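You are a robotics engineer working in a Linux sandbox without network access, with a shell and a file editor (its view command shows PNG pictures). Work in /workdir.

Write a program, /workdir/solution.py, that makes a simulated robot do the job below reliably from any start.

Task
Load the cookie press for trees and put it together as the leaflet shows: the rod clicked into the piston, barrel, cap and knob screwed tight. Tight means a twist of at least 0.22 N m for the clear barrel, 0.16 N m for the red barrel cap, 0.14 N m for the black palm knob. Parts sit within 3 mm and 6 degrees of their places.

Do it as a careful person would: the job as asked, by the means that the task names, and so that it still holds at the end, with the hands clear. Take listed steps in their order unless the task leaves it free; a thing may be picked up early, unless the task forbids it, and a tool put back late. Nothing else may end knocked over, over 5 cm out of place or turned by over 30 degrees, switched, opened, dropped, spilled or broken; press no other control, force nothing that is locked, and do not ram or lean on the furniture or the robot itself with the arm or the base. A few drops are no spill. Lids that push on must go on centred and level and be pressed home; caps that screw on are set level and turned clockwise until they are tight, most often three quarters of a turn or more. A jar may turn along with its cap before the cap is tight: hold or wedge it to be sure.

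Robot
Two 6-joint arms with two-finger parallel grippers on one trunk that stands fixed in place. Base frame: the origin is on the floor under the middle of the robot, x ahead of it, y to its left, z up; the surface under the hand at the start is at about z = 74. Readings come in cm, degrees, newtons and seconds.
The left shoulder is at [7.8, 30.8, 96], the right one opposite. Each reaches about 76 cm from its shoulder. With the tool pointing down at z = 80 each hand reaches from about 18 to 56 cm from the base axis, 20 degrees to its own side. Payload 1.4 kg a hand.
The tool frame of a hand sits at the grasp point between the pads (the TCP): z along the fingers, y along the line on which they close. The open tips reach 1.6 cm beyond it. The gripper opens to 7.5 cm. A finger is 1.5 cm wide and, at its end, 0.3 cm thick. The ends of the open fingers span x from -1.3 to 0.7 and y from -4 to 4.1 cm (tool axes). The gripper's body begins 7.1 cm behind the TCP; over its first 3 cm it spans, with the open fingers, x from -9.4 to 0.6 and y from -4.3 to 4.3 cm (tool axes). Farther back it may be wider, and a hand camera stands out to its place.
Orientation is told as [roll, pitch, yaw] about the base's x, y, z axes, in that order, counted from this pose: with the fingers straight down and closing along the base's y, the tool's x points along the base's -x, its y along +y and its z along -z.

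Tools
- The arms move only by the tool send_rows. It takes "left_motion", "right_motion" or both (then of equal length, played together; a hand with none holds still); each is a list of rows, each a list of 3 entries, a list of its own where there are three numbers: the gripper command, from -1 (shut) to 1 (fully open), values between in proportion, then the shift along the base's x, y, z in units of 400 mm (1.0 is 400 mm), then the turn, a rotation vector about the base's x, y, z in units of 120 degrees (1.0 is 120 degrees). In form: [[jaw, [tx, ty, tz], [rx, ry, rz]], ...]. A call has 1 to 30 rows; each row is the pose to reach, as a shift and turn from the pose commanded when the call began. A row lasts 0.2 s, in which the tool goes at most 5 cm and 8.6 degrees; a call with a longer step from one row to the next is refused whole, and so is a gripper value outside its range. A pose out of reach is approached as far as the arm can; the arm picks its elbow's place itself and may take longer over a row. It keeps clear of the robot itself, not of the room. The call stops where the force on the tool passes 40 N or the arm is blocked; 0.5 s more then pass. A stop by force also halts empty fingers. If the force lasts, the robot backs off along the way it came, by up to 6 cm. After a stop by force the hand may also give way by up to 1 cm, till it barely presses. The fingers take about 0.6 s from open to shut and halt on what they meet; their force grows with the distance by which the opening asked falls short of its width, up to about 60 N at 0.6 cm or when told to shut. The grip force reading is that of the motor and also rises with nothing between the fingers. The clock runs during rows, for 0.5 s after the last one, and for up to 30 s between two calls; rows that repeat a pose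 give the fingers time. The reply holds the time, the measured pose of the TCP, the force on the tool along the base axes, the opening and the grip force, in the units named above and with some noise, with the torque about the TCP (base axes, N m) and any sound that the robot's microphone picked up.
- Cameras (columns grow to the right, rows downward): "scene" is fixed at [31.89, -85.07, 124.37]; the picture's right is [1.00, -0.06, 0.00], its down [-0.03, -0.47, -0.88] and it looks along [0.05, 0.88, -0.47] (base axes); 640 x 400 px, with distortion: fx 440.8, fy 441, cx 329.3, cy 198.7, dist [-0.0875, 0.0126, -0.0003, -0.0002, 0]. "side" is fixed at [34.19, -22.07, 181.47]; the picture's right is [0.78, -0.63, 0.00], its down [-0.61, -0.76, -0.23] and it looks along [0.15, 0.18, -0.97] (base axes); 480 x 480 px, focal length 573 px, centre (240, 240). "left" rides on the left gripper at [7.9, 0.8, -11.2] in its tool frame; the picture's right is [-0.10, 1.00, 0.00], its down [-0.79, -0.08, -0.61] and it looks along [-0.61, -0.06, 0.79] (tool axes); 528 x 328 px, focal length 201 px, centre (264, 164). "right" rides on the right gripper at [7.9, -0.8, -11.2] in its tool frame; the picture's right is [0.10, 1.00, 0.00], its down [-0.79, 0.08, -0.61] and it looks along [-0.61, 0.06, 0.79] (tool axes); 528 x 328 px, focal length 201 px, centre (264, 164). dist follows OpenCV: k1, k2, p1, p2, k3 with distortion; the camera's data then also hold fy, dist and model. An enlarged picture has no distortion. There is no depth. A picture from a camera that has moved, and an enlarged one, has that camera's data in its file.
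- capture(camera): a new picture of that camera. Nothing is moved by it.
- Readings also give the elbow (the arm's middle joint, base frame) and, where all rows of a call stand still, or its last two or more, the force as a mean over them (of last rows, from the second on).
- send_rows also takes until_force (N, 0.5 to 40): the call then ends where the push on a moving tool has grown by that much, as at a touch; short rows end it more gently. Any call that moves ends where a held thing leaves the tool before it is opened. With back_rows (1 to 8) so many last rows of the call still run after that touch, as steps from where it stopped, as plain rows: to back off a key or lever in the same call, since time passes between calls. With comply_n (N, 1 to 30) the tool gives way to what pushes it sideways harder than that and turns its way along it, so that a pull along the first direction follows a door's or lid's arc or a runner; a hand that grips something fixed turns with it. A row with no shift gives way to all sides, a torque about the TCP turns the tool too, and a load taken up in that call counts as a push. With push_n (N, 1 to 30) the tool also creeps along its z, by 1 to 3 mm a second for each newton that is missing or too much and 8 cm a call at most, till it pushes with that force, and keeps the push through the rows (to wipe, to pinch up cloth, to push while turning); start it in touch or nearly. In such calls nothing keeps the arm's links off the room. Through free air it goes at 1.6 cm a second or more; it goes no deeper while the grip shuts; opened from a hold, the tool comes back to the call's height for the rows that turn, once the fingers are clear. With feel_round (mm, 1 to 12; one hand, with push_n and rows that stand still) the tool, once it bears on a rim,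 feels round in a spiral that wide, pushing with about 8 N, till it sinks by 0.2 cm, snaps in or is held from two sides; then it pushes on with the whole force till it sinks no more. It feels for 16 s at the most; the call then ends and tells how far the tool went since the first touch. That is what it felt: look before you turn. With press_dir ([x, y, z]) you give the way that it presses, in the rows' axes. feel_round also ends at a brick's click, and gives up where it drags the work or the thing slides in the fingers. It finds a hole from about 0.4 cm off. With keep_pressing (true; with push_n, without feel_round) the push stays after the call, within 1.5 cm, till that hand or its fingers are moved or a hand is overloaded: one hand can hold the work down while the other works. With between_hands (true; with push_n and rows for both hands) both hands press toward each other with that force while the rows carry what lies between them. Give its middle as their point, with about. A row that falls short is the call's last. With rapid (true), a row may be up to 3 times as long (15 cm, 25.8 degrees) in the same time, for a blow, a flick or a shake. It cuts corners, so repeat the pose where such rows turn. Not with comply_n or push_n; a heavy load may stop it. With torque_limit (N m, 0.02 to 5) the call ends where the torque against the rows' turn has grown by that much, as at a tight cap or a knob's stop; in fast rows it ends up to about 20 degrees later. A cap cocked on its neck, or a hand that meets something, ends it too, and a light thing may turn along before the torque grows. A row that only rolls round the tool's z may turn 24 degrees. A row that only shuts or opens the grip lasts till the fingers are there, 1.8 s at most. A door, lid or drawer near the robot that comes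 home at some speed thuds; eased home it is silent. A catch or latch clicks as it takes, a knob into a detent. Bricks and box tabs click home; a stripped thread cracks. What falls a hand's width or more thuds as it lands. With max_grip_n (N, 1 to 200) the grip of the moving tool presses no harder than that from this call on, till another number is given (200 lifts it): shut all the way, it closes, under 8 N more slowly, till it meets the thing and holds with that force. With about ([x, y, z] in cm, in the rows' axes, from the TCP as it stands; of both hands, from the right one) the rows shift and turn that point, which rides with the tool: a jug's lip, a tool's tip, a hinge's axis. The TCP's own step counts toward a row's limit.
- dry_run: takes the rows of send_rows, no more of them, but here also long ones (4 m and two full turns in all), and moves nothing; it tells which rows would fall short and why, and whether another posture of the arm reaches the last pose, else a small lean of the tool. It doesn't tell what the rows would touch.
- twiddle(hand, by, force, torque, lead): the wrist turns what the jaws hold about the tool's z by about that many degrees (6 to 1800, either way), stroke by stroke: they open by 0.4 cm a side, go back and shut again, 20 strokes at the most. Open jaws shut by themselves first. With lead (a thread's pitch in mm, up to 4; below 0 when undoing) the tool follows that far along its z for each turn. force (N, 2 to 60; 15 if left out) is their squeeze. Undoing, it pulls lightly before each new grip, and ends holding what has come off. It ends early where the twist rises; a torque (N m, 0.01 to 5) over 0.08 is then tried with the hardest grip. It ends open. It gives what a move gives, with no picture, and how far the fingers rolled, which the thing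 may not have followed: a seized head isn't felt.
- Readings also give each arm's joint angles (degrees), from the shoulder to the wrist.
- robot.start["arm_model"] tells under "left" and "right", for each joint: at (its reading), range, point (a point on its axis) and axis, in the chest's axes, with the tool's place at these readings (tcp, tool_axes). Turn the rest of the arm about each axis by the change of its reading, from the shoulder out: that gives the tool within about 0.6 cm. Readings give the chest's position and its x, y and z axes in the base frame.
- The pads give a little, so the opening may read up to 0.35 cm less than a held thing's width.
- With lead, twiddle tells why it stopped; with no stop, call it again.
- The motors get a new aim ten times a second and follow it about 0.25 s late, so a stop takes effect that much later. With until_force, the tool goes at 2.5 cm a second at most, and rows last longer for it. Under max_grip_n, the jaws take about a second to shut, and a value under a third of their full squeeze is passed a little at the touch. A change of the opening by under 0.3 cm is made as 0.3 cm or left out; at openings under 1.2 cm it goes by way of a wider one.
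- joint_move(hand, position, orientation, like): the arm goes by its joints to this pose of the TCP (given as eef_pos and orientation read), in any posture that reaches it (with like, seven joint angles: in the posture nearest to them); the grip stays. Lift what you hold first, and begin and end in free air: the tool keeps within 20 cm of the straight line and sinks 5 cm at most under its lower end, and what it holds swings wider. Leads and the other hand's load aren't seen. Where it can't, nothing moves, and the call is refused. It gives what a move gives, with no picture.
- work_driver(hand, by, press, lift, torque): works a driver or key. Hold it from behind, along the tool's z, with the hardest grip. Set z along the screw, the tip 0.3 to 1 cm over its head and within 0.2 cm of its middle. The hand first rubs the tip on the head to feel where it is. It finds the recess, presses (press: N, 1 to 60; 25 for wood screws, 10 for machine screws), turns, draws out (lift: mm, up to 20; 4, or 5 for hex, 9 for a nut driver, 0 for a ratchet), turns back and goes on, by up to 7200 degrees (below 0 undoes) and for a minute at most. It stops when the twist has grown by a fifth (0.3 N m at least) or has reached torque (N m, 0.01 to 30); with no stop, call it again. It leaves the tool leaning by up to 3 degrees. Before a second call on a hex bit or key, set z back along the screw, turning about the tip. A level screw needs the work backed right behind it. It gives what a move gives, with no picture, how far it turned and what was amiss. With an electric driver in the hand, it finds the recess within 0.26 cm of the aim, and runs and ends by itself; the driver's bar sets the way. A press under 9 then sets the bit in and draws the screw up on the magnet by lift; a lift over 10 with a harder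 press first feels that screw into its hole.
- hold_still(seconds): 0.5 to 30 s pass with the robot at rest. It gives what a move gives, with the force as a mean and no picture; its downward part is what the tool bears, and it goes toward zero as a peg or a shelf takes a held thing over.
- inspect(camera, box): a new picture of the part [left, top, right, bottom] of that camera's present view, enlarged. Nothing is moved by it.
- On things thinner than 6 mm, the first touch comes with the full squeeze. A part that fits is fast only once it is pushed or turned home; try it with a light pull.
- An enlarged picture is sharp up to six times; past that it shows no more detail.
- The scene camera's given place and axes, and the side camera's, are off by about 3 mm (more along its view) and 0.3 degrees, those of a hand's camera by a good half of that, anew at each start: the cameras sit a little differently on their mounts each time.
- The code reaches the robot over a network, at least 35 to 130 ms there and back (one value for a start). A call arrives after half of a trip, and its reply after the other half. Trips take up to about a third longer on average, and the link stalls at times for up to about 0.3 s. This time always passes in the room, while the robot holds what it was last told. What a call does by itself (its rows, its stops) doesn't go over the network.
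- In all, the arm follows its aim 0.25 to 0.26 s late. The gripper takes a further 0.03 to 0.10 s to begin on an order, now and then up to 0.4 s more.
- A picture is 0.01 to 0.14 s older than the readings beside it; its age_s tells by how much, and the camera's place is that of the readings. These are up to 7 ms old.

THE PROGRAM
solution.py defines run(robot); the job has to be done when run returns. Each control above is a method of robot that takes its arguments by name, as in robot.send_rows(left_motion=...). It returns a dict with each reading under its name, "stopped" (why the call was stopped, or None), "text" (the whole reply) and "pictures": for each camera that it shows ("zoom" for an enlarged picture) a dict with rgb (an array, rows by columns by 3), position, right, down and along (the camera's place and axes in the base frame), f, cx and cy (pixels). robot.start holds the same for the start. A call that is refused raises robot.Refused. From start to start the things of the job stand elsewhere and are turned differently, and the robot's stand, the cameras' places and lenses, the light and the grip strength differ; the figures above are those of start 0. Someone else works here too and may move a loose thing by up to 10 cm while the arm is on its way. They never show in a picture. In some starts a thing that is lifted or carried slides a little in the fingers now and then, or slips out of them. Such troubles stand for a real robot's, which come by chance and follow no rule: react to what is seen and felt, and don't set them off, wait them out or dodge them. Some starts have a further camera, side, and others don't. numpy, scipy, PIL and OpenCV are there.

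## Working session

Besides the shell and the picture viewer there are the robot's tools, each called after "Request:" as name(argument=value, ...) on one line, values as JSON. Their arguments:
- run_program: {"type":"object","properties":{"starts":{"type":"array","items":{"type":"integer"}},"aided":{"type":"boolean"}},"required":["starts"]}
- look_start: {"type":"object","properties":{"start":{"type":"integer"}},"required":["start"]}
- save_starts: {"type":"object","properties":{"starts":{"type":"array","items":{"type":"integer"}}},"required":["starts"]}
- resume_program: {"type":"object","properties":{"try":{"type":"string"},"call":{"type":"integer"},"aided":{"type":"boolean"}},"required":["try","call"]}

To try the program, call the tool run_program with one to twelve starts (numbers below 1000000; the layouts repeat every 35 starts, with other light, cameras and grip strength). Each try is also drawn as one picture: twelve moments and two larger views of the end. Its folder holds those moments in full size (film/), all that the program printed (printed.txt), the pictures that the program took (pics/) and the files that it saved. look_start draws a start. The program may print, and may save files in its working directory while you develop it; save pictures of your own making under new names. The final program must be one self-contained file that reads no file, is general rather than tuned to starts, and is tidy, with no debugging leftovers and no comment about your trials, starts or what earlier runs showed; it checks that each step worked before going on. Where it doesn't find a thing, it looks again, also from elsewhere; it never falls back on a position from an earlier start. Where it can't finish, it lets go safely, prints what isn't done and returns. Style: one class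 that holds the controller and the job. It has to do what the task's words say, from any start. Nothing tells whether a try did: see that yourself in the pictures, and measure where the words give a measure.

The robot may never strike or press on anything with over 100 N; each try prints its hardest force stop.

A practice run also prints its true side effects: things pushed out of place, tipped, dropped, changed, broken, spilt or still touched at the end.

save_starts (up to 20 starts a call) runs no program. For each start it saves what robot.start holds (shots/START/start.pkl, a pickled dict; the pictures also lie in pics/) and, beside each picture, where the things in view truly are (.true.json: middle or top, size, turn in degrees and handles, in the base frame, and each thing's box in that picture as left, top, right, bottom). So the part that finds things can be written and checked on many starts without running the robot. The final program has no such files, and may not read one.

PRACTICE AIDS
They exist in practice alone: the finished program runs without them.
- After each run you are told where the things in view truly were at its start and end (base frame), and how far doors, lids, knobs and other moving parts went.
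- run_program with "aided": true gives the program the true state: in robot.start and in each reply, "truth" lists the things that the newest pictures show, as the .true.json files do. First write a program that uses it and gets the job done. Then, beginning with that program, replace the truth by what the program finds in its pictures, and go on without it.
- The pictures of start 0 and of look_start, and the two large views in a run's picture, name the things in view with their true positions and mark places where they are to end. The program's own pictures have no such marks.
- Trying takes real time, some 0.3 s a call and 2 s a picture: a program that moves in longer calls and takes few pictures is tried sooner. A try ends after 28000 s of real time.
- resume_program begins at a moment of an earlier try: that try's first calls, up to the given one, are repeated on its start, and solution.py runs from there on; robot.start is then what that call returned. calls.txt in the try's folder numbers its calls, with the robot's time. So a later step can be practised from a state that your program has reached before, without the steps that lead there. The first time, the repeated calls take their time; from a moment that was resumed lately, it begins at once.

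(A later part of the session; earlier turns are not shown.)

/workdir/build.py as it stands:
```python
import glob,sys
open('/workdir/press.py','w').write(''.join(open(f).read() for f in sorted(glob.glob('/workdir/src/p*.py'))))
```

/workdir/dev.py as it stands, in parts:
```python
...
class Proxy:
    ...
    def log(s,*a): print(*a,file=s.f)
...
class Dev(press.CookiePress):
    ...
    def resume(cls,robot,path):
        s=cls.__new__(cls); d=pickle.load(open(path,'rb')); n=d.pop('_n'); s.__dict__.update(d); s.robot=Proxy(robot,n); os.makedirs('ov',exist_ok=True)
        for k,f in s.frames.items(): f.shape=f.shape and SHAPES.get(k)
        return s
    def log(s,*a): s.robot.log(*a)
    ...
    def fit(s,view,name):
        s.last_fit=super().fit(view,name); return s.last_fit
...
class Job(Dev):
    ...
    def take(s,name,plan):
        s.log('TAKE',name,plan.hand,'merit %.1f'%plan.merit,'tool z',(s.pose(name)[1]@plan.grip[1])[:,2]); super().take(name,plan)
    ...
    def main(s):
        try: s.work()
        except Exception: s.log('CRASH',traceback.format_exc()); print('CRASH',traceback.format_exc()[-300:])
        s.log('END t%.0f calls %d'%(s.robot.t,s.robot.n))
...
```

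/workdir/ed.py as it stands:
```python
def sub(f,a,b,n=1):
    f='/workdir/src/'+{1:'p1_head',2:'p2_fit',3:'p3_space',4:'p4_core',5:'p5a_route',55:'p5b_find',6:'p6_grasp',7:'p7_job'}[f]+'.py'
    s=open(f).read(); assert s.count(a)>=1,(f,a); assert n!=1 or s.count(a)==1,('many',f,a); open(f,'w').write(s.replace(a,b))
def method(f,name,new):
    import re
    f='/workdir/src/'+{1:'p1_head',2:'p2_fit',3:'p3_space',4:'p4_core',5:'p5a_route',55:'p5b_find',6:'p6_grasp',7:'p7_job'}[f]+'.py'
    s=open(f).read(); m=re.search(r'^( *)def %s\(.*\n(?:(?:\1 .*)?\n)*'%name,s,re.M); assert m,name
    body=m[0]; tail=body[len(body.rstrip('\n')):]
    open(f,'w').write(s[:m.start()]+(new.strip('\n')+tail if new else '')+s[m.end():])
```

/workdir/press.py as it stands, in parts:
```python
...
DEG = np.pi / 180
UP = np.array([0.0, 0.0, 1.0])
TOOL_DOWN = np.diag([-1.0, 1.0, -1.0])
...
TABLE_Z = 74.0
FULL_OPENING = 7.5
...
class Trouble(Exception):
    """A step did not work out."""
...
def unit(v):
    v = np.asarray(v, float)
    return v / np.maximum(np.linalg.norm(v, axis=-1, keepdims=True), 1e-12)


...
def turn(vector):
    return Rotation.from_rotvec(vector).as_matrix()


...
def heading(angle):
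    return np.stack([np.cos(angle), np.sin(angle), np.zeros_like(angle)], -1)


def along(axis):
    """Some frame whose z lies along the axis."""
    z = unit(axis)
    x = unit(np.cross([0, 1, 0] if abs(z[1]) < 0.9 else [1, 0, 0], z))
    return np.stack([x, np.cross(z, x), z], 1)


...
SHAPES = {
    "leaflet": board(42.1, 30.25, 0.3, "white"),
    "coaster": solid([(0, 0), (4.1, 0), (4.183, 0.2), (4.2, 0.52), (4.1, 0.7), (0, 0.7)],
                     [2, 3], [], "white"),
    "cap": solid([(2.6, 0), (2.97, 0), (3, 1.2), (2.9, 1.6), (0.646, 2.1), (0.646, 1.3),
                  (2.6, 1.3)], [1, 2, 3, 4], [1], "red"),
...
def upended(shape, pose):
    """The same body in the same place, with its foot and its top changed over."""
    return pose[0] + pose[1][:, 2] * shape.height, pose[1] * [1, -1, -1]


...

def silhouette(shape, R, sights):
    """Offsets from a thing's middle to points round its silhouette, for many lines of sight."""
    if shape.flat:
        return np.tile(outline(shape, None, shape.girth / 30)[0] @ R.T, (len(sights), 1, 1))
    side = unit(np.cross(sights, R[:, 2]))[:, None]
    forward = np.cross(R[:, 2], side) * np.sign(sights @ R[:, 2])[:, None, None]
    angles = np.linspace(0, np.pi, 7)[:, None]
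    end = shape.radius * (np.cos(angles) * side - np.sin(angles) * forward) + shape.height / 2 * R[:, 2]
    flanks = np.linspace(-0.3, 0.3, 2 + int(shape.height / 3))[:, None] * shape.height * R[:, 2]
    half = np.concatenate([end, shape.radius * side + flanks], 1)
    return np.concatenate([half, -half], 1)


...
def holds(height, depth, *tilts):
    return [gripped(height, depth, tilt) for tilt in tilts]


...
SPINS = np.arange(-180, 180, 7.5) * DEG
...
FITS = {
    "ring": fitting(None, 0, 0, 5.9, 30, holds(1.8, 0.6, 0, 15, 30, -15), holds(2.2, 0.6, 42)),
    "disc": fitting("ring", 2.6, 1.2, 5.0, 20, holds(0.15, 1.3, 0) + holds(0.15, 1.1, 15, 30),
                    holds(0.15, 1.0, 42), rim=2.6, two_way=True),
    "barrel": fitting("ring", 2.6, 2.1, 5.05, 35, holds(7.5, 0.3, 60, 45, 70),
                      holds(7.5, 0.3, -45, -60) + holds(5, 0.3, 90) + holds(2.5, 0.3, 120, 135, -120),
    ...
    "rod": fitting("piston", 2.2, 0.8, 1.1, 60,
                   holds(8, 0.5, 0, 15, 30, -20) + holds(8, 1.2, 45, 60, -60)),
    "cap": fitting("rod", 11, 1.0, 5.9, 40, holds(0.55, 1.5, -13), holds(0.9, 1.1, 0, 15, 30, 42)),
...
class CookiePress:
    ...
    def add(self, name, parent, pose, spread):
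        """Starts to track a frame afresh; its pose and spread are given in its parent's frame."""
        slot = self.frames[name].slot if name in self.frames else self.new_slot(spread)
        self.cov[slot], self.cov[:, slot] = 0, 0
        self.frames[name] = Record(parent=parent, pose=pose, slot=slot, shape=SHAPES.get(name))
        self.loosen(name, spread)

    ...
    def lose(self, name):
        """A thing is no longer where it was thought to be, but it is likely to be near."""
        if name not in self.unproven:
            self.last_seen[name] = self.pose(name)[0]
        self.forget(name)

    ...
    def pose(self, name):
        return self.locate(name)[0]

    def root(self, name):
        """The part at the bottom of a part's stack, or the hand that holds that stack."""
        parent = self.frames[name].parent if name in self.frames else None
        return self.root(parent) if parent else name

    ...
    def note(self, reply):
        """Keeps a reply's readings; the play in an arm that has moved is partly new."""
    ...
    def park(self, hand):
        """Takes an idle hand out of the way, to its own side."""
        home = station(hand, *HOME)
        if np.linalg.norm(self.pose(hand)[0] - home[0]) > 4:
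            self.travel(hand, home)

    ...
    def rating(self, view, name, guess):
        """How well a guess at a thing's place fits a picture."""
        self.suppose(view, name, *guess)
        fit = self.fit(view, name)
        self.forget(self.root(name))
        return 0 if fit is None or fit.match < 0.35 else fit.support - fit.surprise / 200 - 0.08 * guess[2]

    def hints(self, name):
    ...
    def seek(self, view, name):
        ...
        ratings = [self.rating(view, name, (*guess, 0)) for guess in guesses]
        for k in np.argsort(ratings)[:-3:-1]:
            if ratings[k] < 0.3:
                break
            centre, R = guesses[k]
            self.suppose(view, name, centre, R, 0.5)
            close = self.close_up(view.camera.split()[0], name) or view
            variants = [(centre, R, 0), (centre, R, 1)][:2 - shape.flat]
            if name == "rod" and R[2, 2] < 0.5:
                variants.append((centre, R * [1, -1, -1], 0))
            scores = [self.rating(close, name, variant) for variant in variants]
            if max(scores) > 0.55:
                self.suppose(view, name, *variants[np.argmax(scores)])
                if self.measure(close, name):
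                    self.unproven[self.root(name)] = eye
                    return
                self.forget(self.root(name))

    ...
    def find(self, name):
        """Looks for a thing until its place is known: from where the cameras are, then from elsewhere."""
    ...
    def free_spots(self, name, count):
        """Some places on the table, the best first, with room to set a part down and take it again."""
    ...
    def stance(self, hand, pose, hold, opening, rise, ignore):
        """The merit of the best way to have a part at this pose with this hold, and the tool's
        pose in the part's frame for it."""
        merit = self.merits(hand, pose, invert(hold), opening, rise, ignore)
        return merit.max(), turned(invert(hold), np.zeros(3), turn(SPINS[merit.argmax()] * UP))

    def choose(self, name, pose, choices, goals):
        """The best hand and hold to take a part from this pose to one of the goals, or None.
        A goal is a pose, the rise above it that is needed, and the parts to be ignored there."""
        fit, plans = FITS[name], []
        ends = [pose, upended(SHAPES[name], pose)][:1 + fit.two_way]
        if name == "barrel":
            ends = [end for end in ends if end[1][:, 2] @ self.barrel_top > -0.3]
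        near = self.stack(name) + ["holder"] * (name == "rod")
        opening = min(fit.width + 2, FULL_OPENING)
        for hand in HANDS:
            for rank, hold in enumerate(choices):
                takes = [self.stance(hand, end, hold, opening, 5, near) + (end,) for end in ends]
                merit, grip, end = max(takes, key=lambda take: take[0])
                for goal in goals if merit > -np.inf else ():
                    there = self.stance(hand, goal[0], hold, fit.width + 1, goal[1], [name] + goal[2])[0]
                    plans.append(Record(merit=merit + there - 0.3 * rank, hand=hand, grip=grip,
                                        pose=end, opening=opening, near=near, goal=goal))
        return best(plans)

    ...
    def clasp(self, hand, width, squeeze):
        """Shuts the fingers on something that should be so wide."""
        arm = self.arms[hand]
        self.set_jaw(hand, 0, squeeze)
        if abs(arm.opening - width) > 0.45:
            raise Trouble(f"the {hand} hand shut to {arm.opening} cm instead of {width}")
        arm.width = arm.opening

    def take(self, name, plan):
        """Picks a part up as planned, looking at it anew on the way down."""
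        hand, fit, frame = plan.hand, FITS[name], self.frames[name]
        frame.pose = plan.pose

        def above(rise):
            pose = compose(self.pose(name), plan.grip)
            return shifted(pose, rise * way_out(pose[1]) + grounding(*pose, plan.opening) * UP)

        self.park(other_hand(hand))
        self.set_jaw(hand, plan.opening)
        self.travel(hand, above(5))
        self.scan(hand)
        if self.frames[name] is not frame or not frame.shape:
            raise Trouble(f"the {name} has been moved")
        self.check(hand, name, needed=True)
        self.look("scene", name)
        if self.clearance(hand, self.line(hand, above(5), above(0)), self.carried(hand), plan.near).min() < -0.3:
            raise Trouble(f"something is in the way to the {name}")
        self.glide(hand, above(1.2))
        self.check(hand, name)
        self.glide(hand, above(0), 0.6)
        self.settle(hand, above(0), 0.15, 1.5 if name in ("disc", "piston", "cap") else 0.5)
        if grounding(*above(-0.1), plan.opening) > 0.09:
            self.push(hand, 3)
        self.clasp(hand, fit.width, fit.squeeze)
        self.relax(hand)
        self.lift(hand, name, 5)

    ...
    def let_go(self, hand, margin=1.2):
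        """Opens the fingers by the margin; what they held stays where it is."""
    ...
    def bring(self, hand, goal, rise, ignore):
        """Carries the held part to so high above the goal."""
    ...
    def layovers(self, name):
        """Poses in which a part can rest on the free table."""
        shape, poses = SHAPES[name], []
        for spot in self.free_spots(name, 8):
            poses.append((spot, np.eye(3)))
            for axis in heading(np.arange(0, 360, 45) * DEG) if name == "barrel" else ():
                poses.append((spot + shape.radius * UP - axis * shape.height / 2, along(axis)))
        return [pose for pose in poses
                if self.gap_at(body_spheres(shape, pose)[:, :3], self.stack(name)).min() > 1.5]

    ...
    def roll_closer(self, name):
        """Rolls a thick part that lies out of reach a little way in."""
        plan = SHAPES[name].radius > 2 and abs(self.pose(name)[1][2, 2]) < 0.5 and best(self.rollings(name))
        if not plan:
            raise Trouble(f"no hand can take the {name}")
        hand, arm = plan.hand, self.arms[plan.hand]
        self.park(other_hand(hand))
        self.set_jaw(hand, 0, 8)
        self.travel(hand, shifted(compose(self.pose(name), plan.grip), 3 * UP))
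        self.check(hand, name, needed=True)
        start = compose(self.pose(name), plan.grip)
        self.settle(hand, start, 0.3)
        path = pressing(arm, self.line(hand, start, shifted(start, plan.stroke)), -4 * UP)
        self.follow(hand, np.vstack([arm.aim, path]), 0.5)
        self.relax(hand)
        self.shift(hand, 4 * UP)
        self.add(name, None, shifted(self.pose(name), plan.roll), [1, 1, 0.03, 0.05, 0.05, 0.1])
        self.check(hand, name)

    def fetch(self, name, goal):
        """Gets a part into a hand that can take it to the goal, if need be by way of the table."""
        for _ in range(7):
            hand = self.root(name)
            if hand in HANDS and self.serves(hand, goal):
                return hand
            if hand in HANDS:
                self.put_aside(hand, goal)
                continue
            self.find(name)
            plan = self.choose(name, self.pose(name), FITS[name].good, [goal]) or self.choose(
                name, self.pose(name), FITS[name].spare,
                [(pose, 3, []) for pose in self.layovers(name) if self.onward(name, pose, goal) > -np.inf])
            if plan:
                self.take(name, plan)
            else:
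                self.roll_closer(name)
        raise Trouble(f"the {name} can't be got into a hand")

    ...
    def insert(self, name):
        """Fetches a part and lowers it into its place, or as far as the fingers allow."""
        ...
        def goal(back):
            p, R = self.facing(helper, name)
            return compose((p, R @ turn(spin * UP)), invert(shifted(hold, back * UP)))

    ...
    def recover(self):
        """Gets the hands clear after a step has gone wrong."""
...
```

View /workdir/v/m.png

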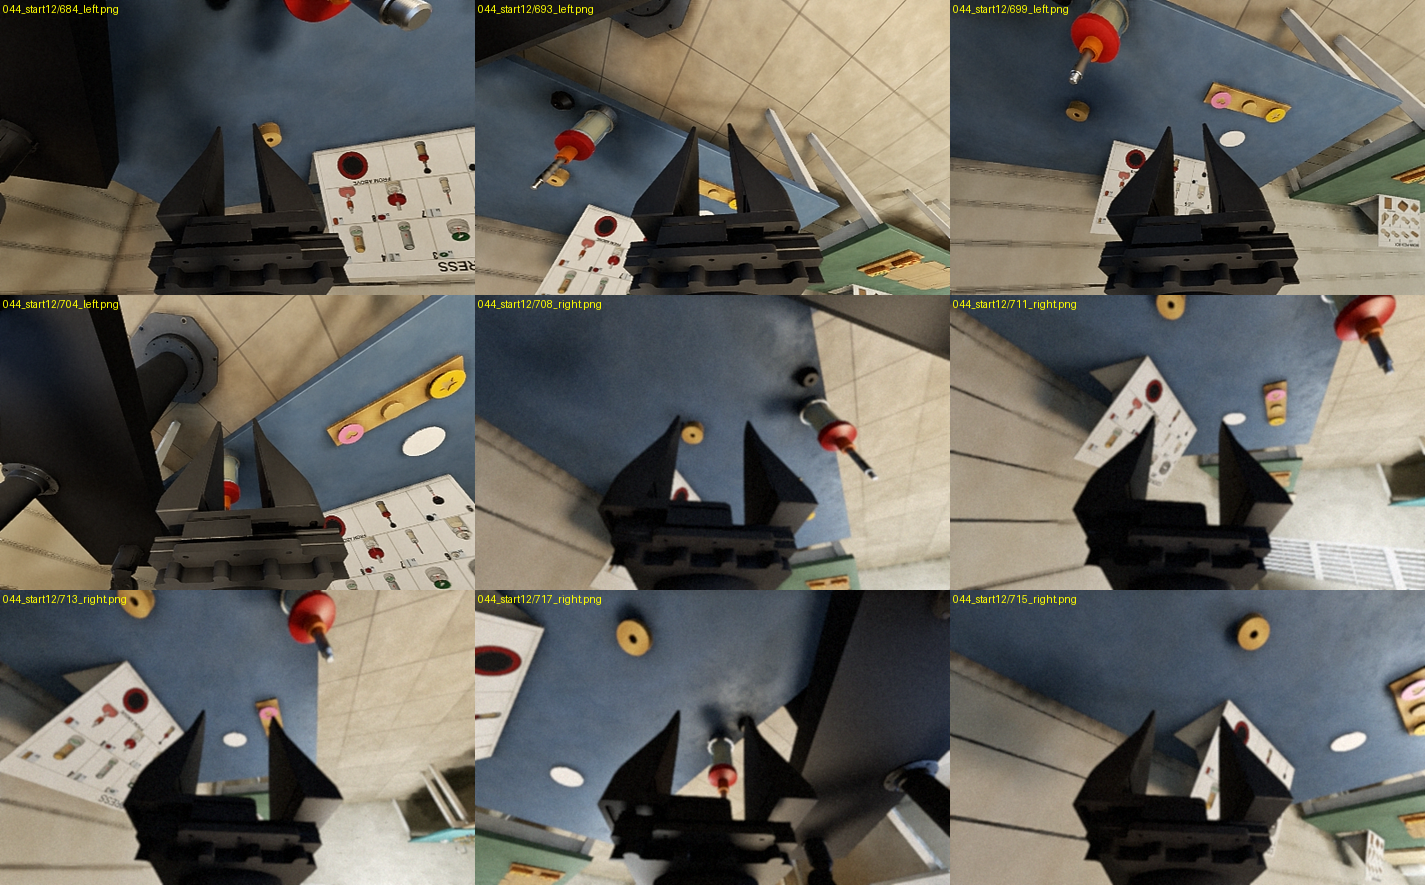

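```bash
cd /workdir; python - <<'EOF'
from ed import *
sub(2,'''def silhouette(shape, R, sights):''','''def topplings(name, centre, R):
    """More guesses at a part that has fallen: its middle, its turn and the slack of that guess."""
    shape = SHAPES[name]
    radii, heights = (shape.profile - [0, shape.height / 2]).T
    if name == "rod":
        return [(centre, R * ends, slack) for ends in (1, [1, -1, -1]) for slack in (0, 1, 2)]
    tilts = np.array({"cap": [180], "piston": [180, 131], "knob": [180, 58]}.get(name, [])) * DEG
    return [(np.r_[centre[:2], TABLE_Z + max(radii * np.sin(tilt) - heights * np.cos(tilt))],
             turn(yaw * UP) @ turn([0, tilt, 0]), 0.05)
            for tilt in tilts for yaw in SPINS[::2 if tilt < np.pi else 48]]


def silhouette(shape, R, sights):''')
sub(55,'''            if name == "rod" and R[2, 2] < 0.5:
                variants.append((centre, R * [1, -1, -1], 0))
''','''            if name in self.fallen and name in FITS and self.root(name) == name:
                variants += topplings(name, centre, R) if name != "rod" or R[2, 2] < 0.5 else []
''')
sub(55,'''        return 0 if fit is None or fit.match < 0.35 else fit.support - fit.surprise / 200 - 0.08 * guess[2]
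''','''        if fit is None or fit.match < 0.35 or fit.share < 0.6 and name == "rod" and guess[1][2, 2] < 0.5:
            return 0
        return fit.support - fit.surprise / 200 - 0.08 * min(guess[2], 1)
''')
sub(6,'''    def choose(self, name, pose, choices, goals):''','''    def choose(self, name, pose, choices, goals, width=None):''')
sub(6,'''        fit, plans = FITS[name], []
        ends = [pose, upended(SHAPES[name], pose)][:1 + fit.two_way]
''','''        width, plans = width or FITS[name].width, []
        ends = [pose, upended(SHAPES[name], pose)][:1 + FITS[name].two_way]
''')
sub(6,"opening = min(fit.width + 2, FULL_OPENING)\n        for hand","opening = min(width + 2, FULL_OPENING)\n        for hand")
sub(6,"there = self.stance(hand, goal[0], hold, fit.width + 1, goal[1]","there = self.stance(hand, goal[0], hold, width + 1, goal[1]")
sub(6,"pose=end, opening=opening, near=near, goal=goal))","pose=end, width=width, opening=opening, near=near, goal=goal))")
sub(6,"hand, fit, frame = plan.hand, FITS[name], self.frames[name]","hand, frame = plan.hand, self.frames[name]")
sub(6,"self.clasp(hand, fit.width, fit.squeeze)","self.clasp(hand, plan.width, FITS[name].squeeze)")
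sub(6,'''        if not plan:
            raise Trouble(f"no hand can take the {name}")
        hand, arm''','''        if not plan:
            self.lose(name)
            raise Trouble(f"no hand can take the {name}")
        hand, arm''')
sub(6,'''    def fetch(self, name, goal):''','''    def turn_over(self, name):
        """Takes a part that lies upside down with the hand leaning one way, leans the hand the other
        way and lets the part topple onto its foot. Where there is no room, it is moved first."""
        shape = SHAPES[name]
        band = shape.profile[shape.profile[:, 0] > shape.radius - 0.09].mean(0)
        leaning = [along(axis) for axis in unit(heading(SPINS[::4]) + 0.62 * UP)]
        for tilts, turns, height in (((130, 137, 145), leaning, 7.5), ((130, 137, 145), leaning, 9),
                                     ((180, 165, 150, 195), [TOOL_DOWN], shape.height + 1)):
            goals = [((spot + height * UP - band[1] * R[:, 2], R), 0, [])
                     for spot in self.free_spots(name, 2) for R in turns]
            plan = self.choose(name, self.pose(name), holds(band[1], 0.6, *tilts), goals, 2 * band[0])
            if plan:
                self.take(name, plan)
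                self.bring(plan.hand, *plan.goal)
                self.let_go(plan.hand, 2.5)
                self.lose(name)
                return self.park(plan.hand)
        self.lose(name)
        raise Trouble(f"no hand can turn the {name} over")

    def fetch(self, name, goal):''')
sub(6,'''            self.find(name)
            plan = self.choose(name, self.pose(name), FITS[name].good''','''            self.find(name)
            if self.pose(name)[1][2, 2] < -0.5 and name in self.fallen and not FITS[name].two_way:
                self.turn_over(name)
                continue
            plan = self.choose(name, self.pose(name), FITS[name].good''')
sub(6,'''if name == "barrel" else ():
                poses.append''','''if name in ("barrel", "rod") else ():
                poses.append''')
sub(6,'''            poses.append((spot, np.eye(3)))
''','''            poses += [(spot, np.eye(3))] * (name != "rod")
''')
sub(3,'''                   holds(8, 0.5, 0, 15, 30, -20) + holds(8, 1.2, 45, 60, -60)),''','''                   holds(8, 0.5, 0, 15, 30, -20) + holds(8, 1.2, 45, 60, -60, 75),
                   holds(8.5, 1.2, 90, -90) + holds(5.5, 1.2, 90, -90) + holds(2, 1.2, 90, -90)),''')
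EOF
python build.py
cat > afterdrop.py <<'EOF'
from dev import *
CASES={12:(9,'knob'),22:(9,'knob'),33:(9,'knob'),24:(6,'rod'),34:(6,'rod')}
class Loud(Job):
    def rating(s,view,name,guess):
        r=super().rating(view,name,guess); f=s.last_fit
        if r>.3 and name in s.fallen: s.log('   RATE @%d'%s.robot.n,view.camera[:5],name,'%.2f'%r,guess[0],guess[1][:,2],'slack',guess[2],'sh %.2f m %.2f'%(f.share,f.match))
        return r
def run(robot,k):
    ck,name=CASES[k]; s=Loud.resume(robot,'/workdir/runs/044_start%d/ck_%d.pkl'%(k,ck)); s.until=ck+1; s.robot.n=0
    s.note(robot.start)
    for a in s.arms.values(): a.aim=a.angles; a.jaw=2*a.opening/7.5-1
    s.lose(name); s.fallen.add(name); s.recover(); LIMIT[0]=14; s.main()
EOF
cat > solution.py <<'EOF'
import sys; sys.path.insert(0,'/workdir')
import afterdrop, numpy as np
def run(robot):
    t=robot.start['time_s']; afterdrop.run(robot,min(((831,12),(982,22),(822,33),(439,24),(455,34)),key=lambda c:abs(c[0]+1-t))[1])
EOF
```

```text
(no output)
```

Request:
resume_program(try="044_start34", call=390, aided=true)

```text
start 34: the program ran to its end; ended at 593 s after 103 calls; force stops 0; side effects: cp rod is still touched; picture: runs/046_start34/film.png
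truly, at the start (base frame, cm): foot ring middle [42.3, -22.6, 75.3], turned 47.0 degrees; green tree disc middle [34.0, 21.0, 76.3], turned -90.0 degrees; dough log middle [51.7, 4.1, 77.8], turned -177.0 degrees; white piston middle [50.6, -41.6, 75.1], turned -100.0 degrees; orange stop collar middle [31.5, -28.1, 75.2], turned 10.0 degrees; clear barrel middle [60.0, 0.0, 76.6], turned 89.0 degrees; steel rod middle [50.0, -22.0, 80.1], turned -90.0 degrees; red barrel cap middle [32.4, -52.4, 75.0], turned 88.0 degrees; black palm knob middle [45.0, -5.6, 75.4], turned -156.0 degrees; yellow star disc middle [34.0, 29.5, 76.3], turned -90.0 degrees; white coaster middle [49.0, 25.0, 74.3], turned -90.0 degrees; pink heart disc middle [34.0, 12.5, 76.3], turned -90.0 degrees
truly, at the end (base frame, cm): foot ring middle [28.4, -2.2, 75.3], turned 49.0 degrees; green tree disc middle [28.3, -2.3, 75.4], turned -164.0 degrees; dough log middle [28.2, -2.1, 79.3], turned 161.0 degrees; white piston middle [28.3, -2.0, 84.1], turned 12.0 degrees; orange stop collar middle [31.5, -28.1, 75.2], turned 10.0 degrees; clear barrel middle [28.4, -2.2, 80.5], turned -123.0 degrees; steel rod middle [28.4, -2.2, 89.4], turned -72.0 degrees; red barrel cap middle [32.4, -52.4, 75.0], turned 88.0 degrees; black palm knob middle [44.9, -4.5, 75.4], turned -163.0 degrees; pink heart disc middle [34.0, 12.5, 76.3], turned -90.0 degrees; yellow star disc middle [34.0, 29.5, 76.3], turned -90.0 degrees; white coaster middle [49.0, 25.0, 74.3], turned -90.0 degrees
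Trouble with 'click the rod into the piston': the piston is not where it was
CRASH  self.note(self.robot.send_rows(**{hand + "_motion": rows}, **options))
              ~~~~~~~~~~~~~~~~~~~~^^^^^^^^^^^^^^^^^^^^^^^^^^^^^^^^^^^^^^^
  File "/workdir/dev.py", line 26, in call
    if time.time()-T0>60*LIMIT[0]: raise TimeUp()
                                   ^^^^^^^^^^^^^^
dev.TimeUp
```

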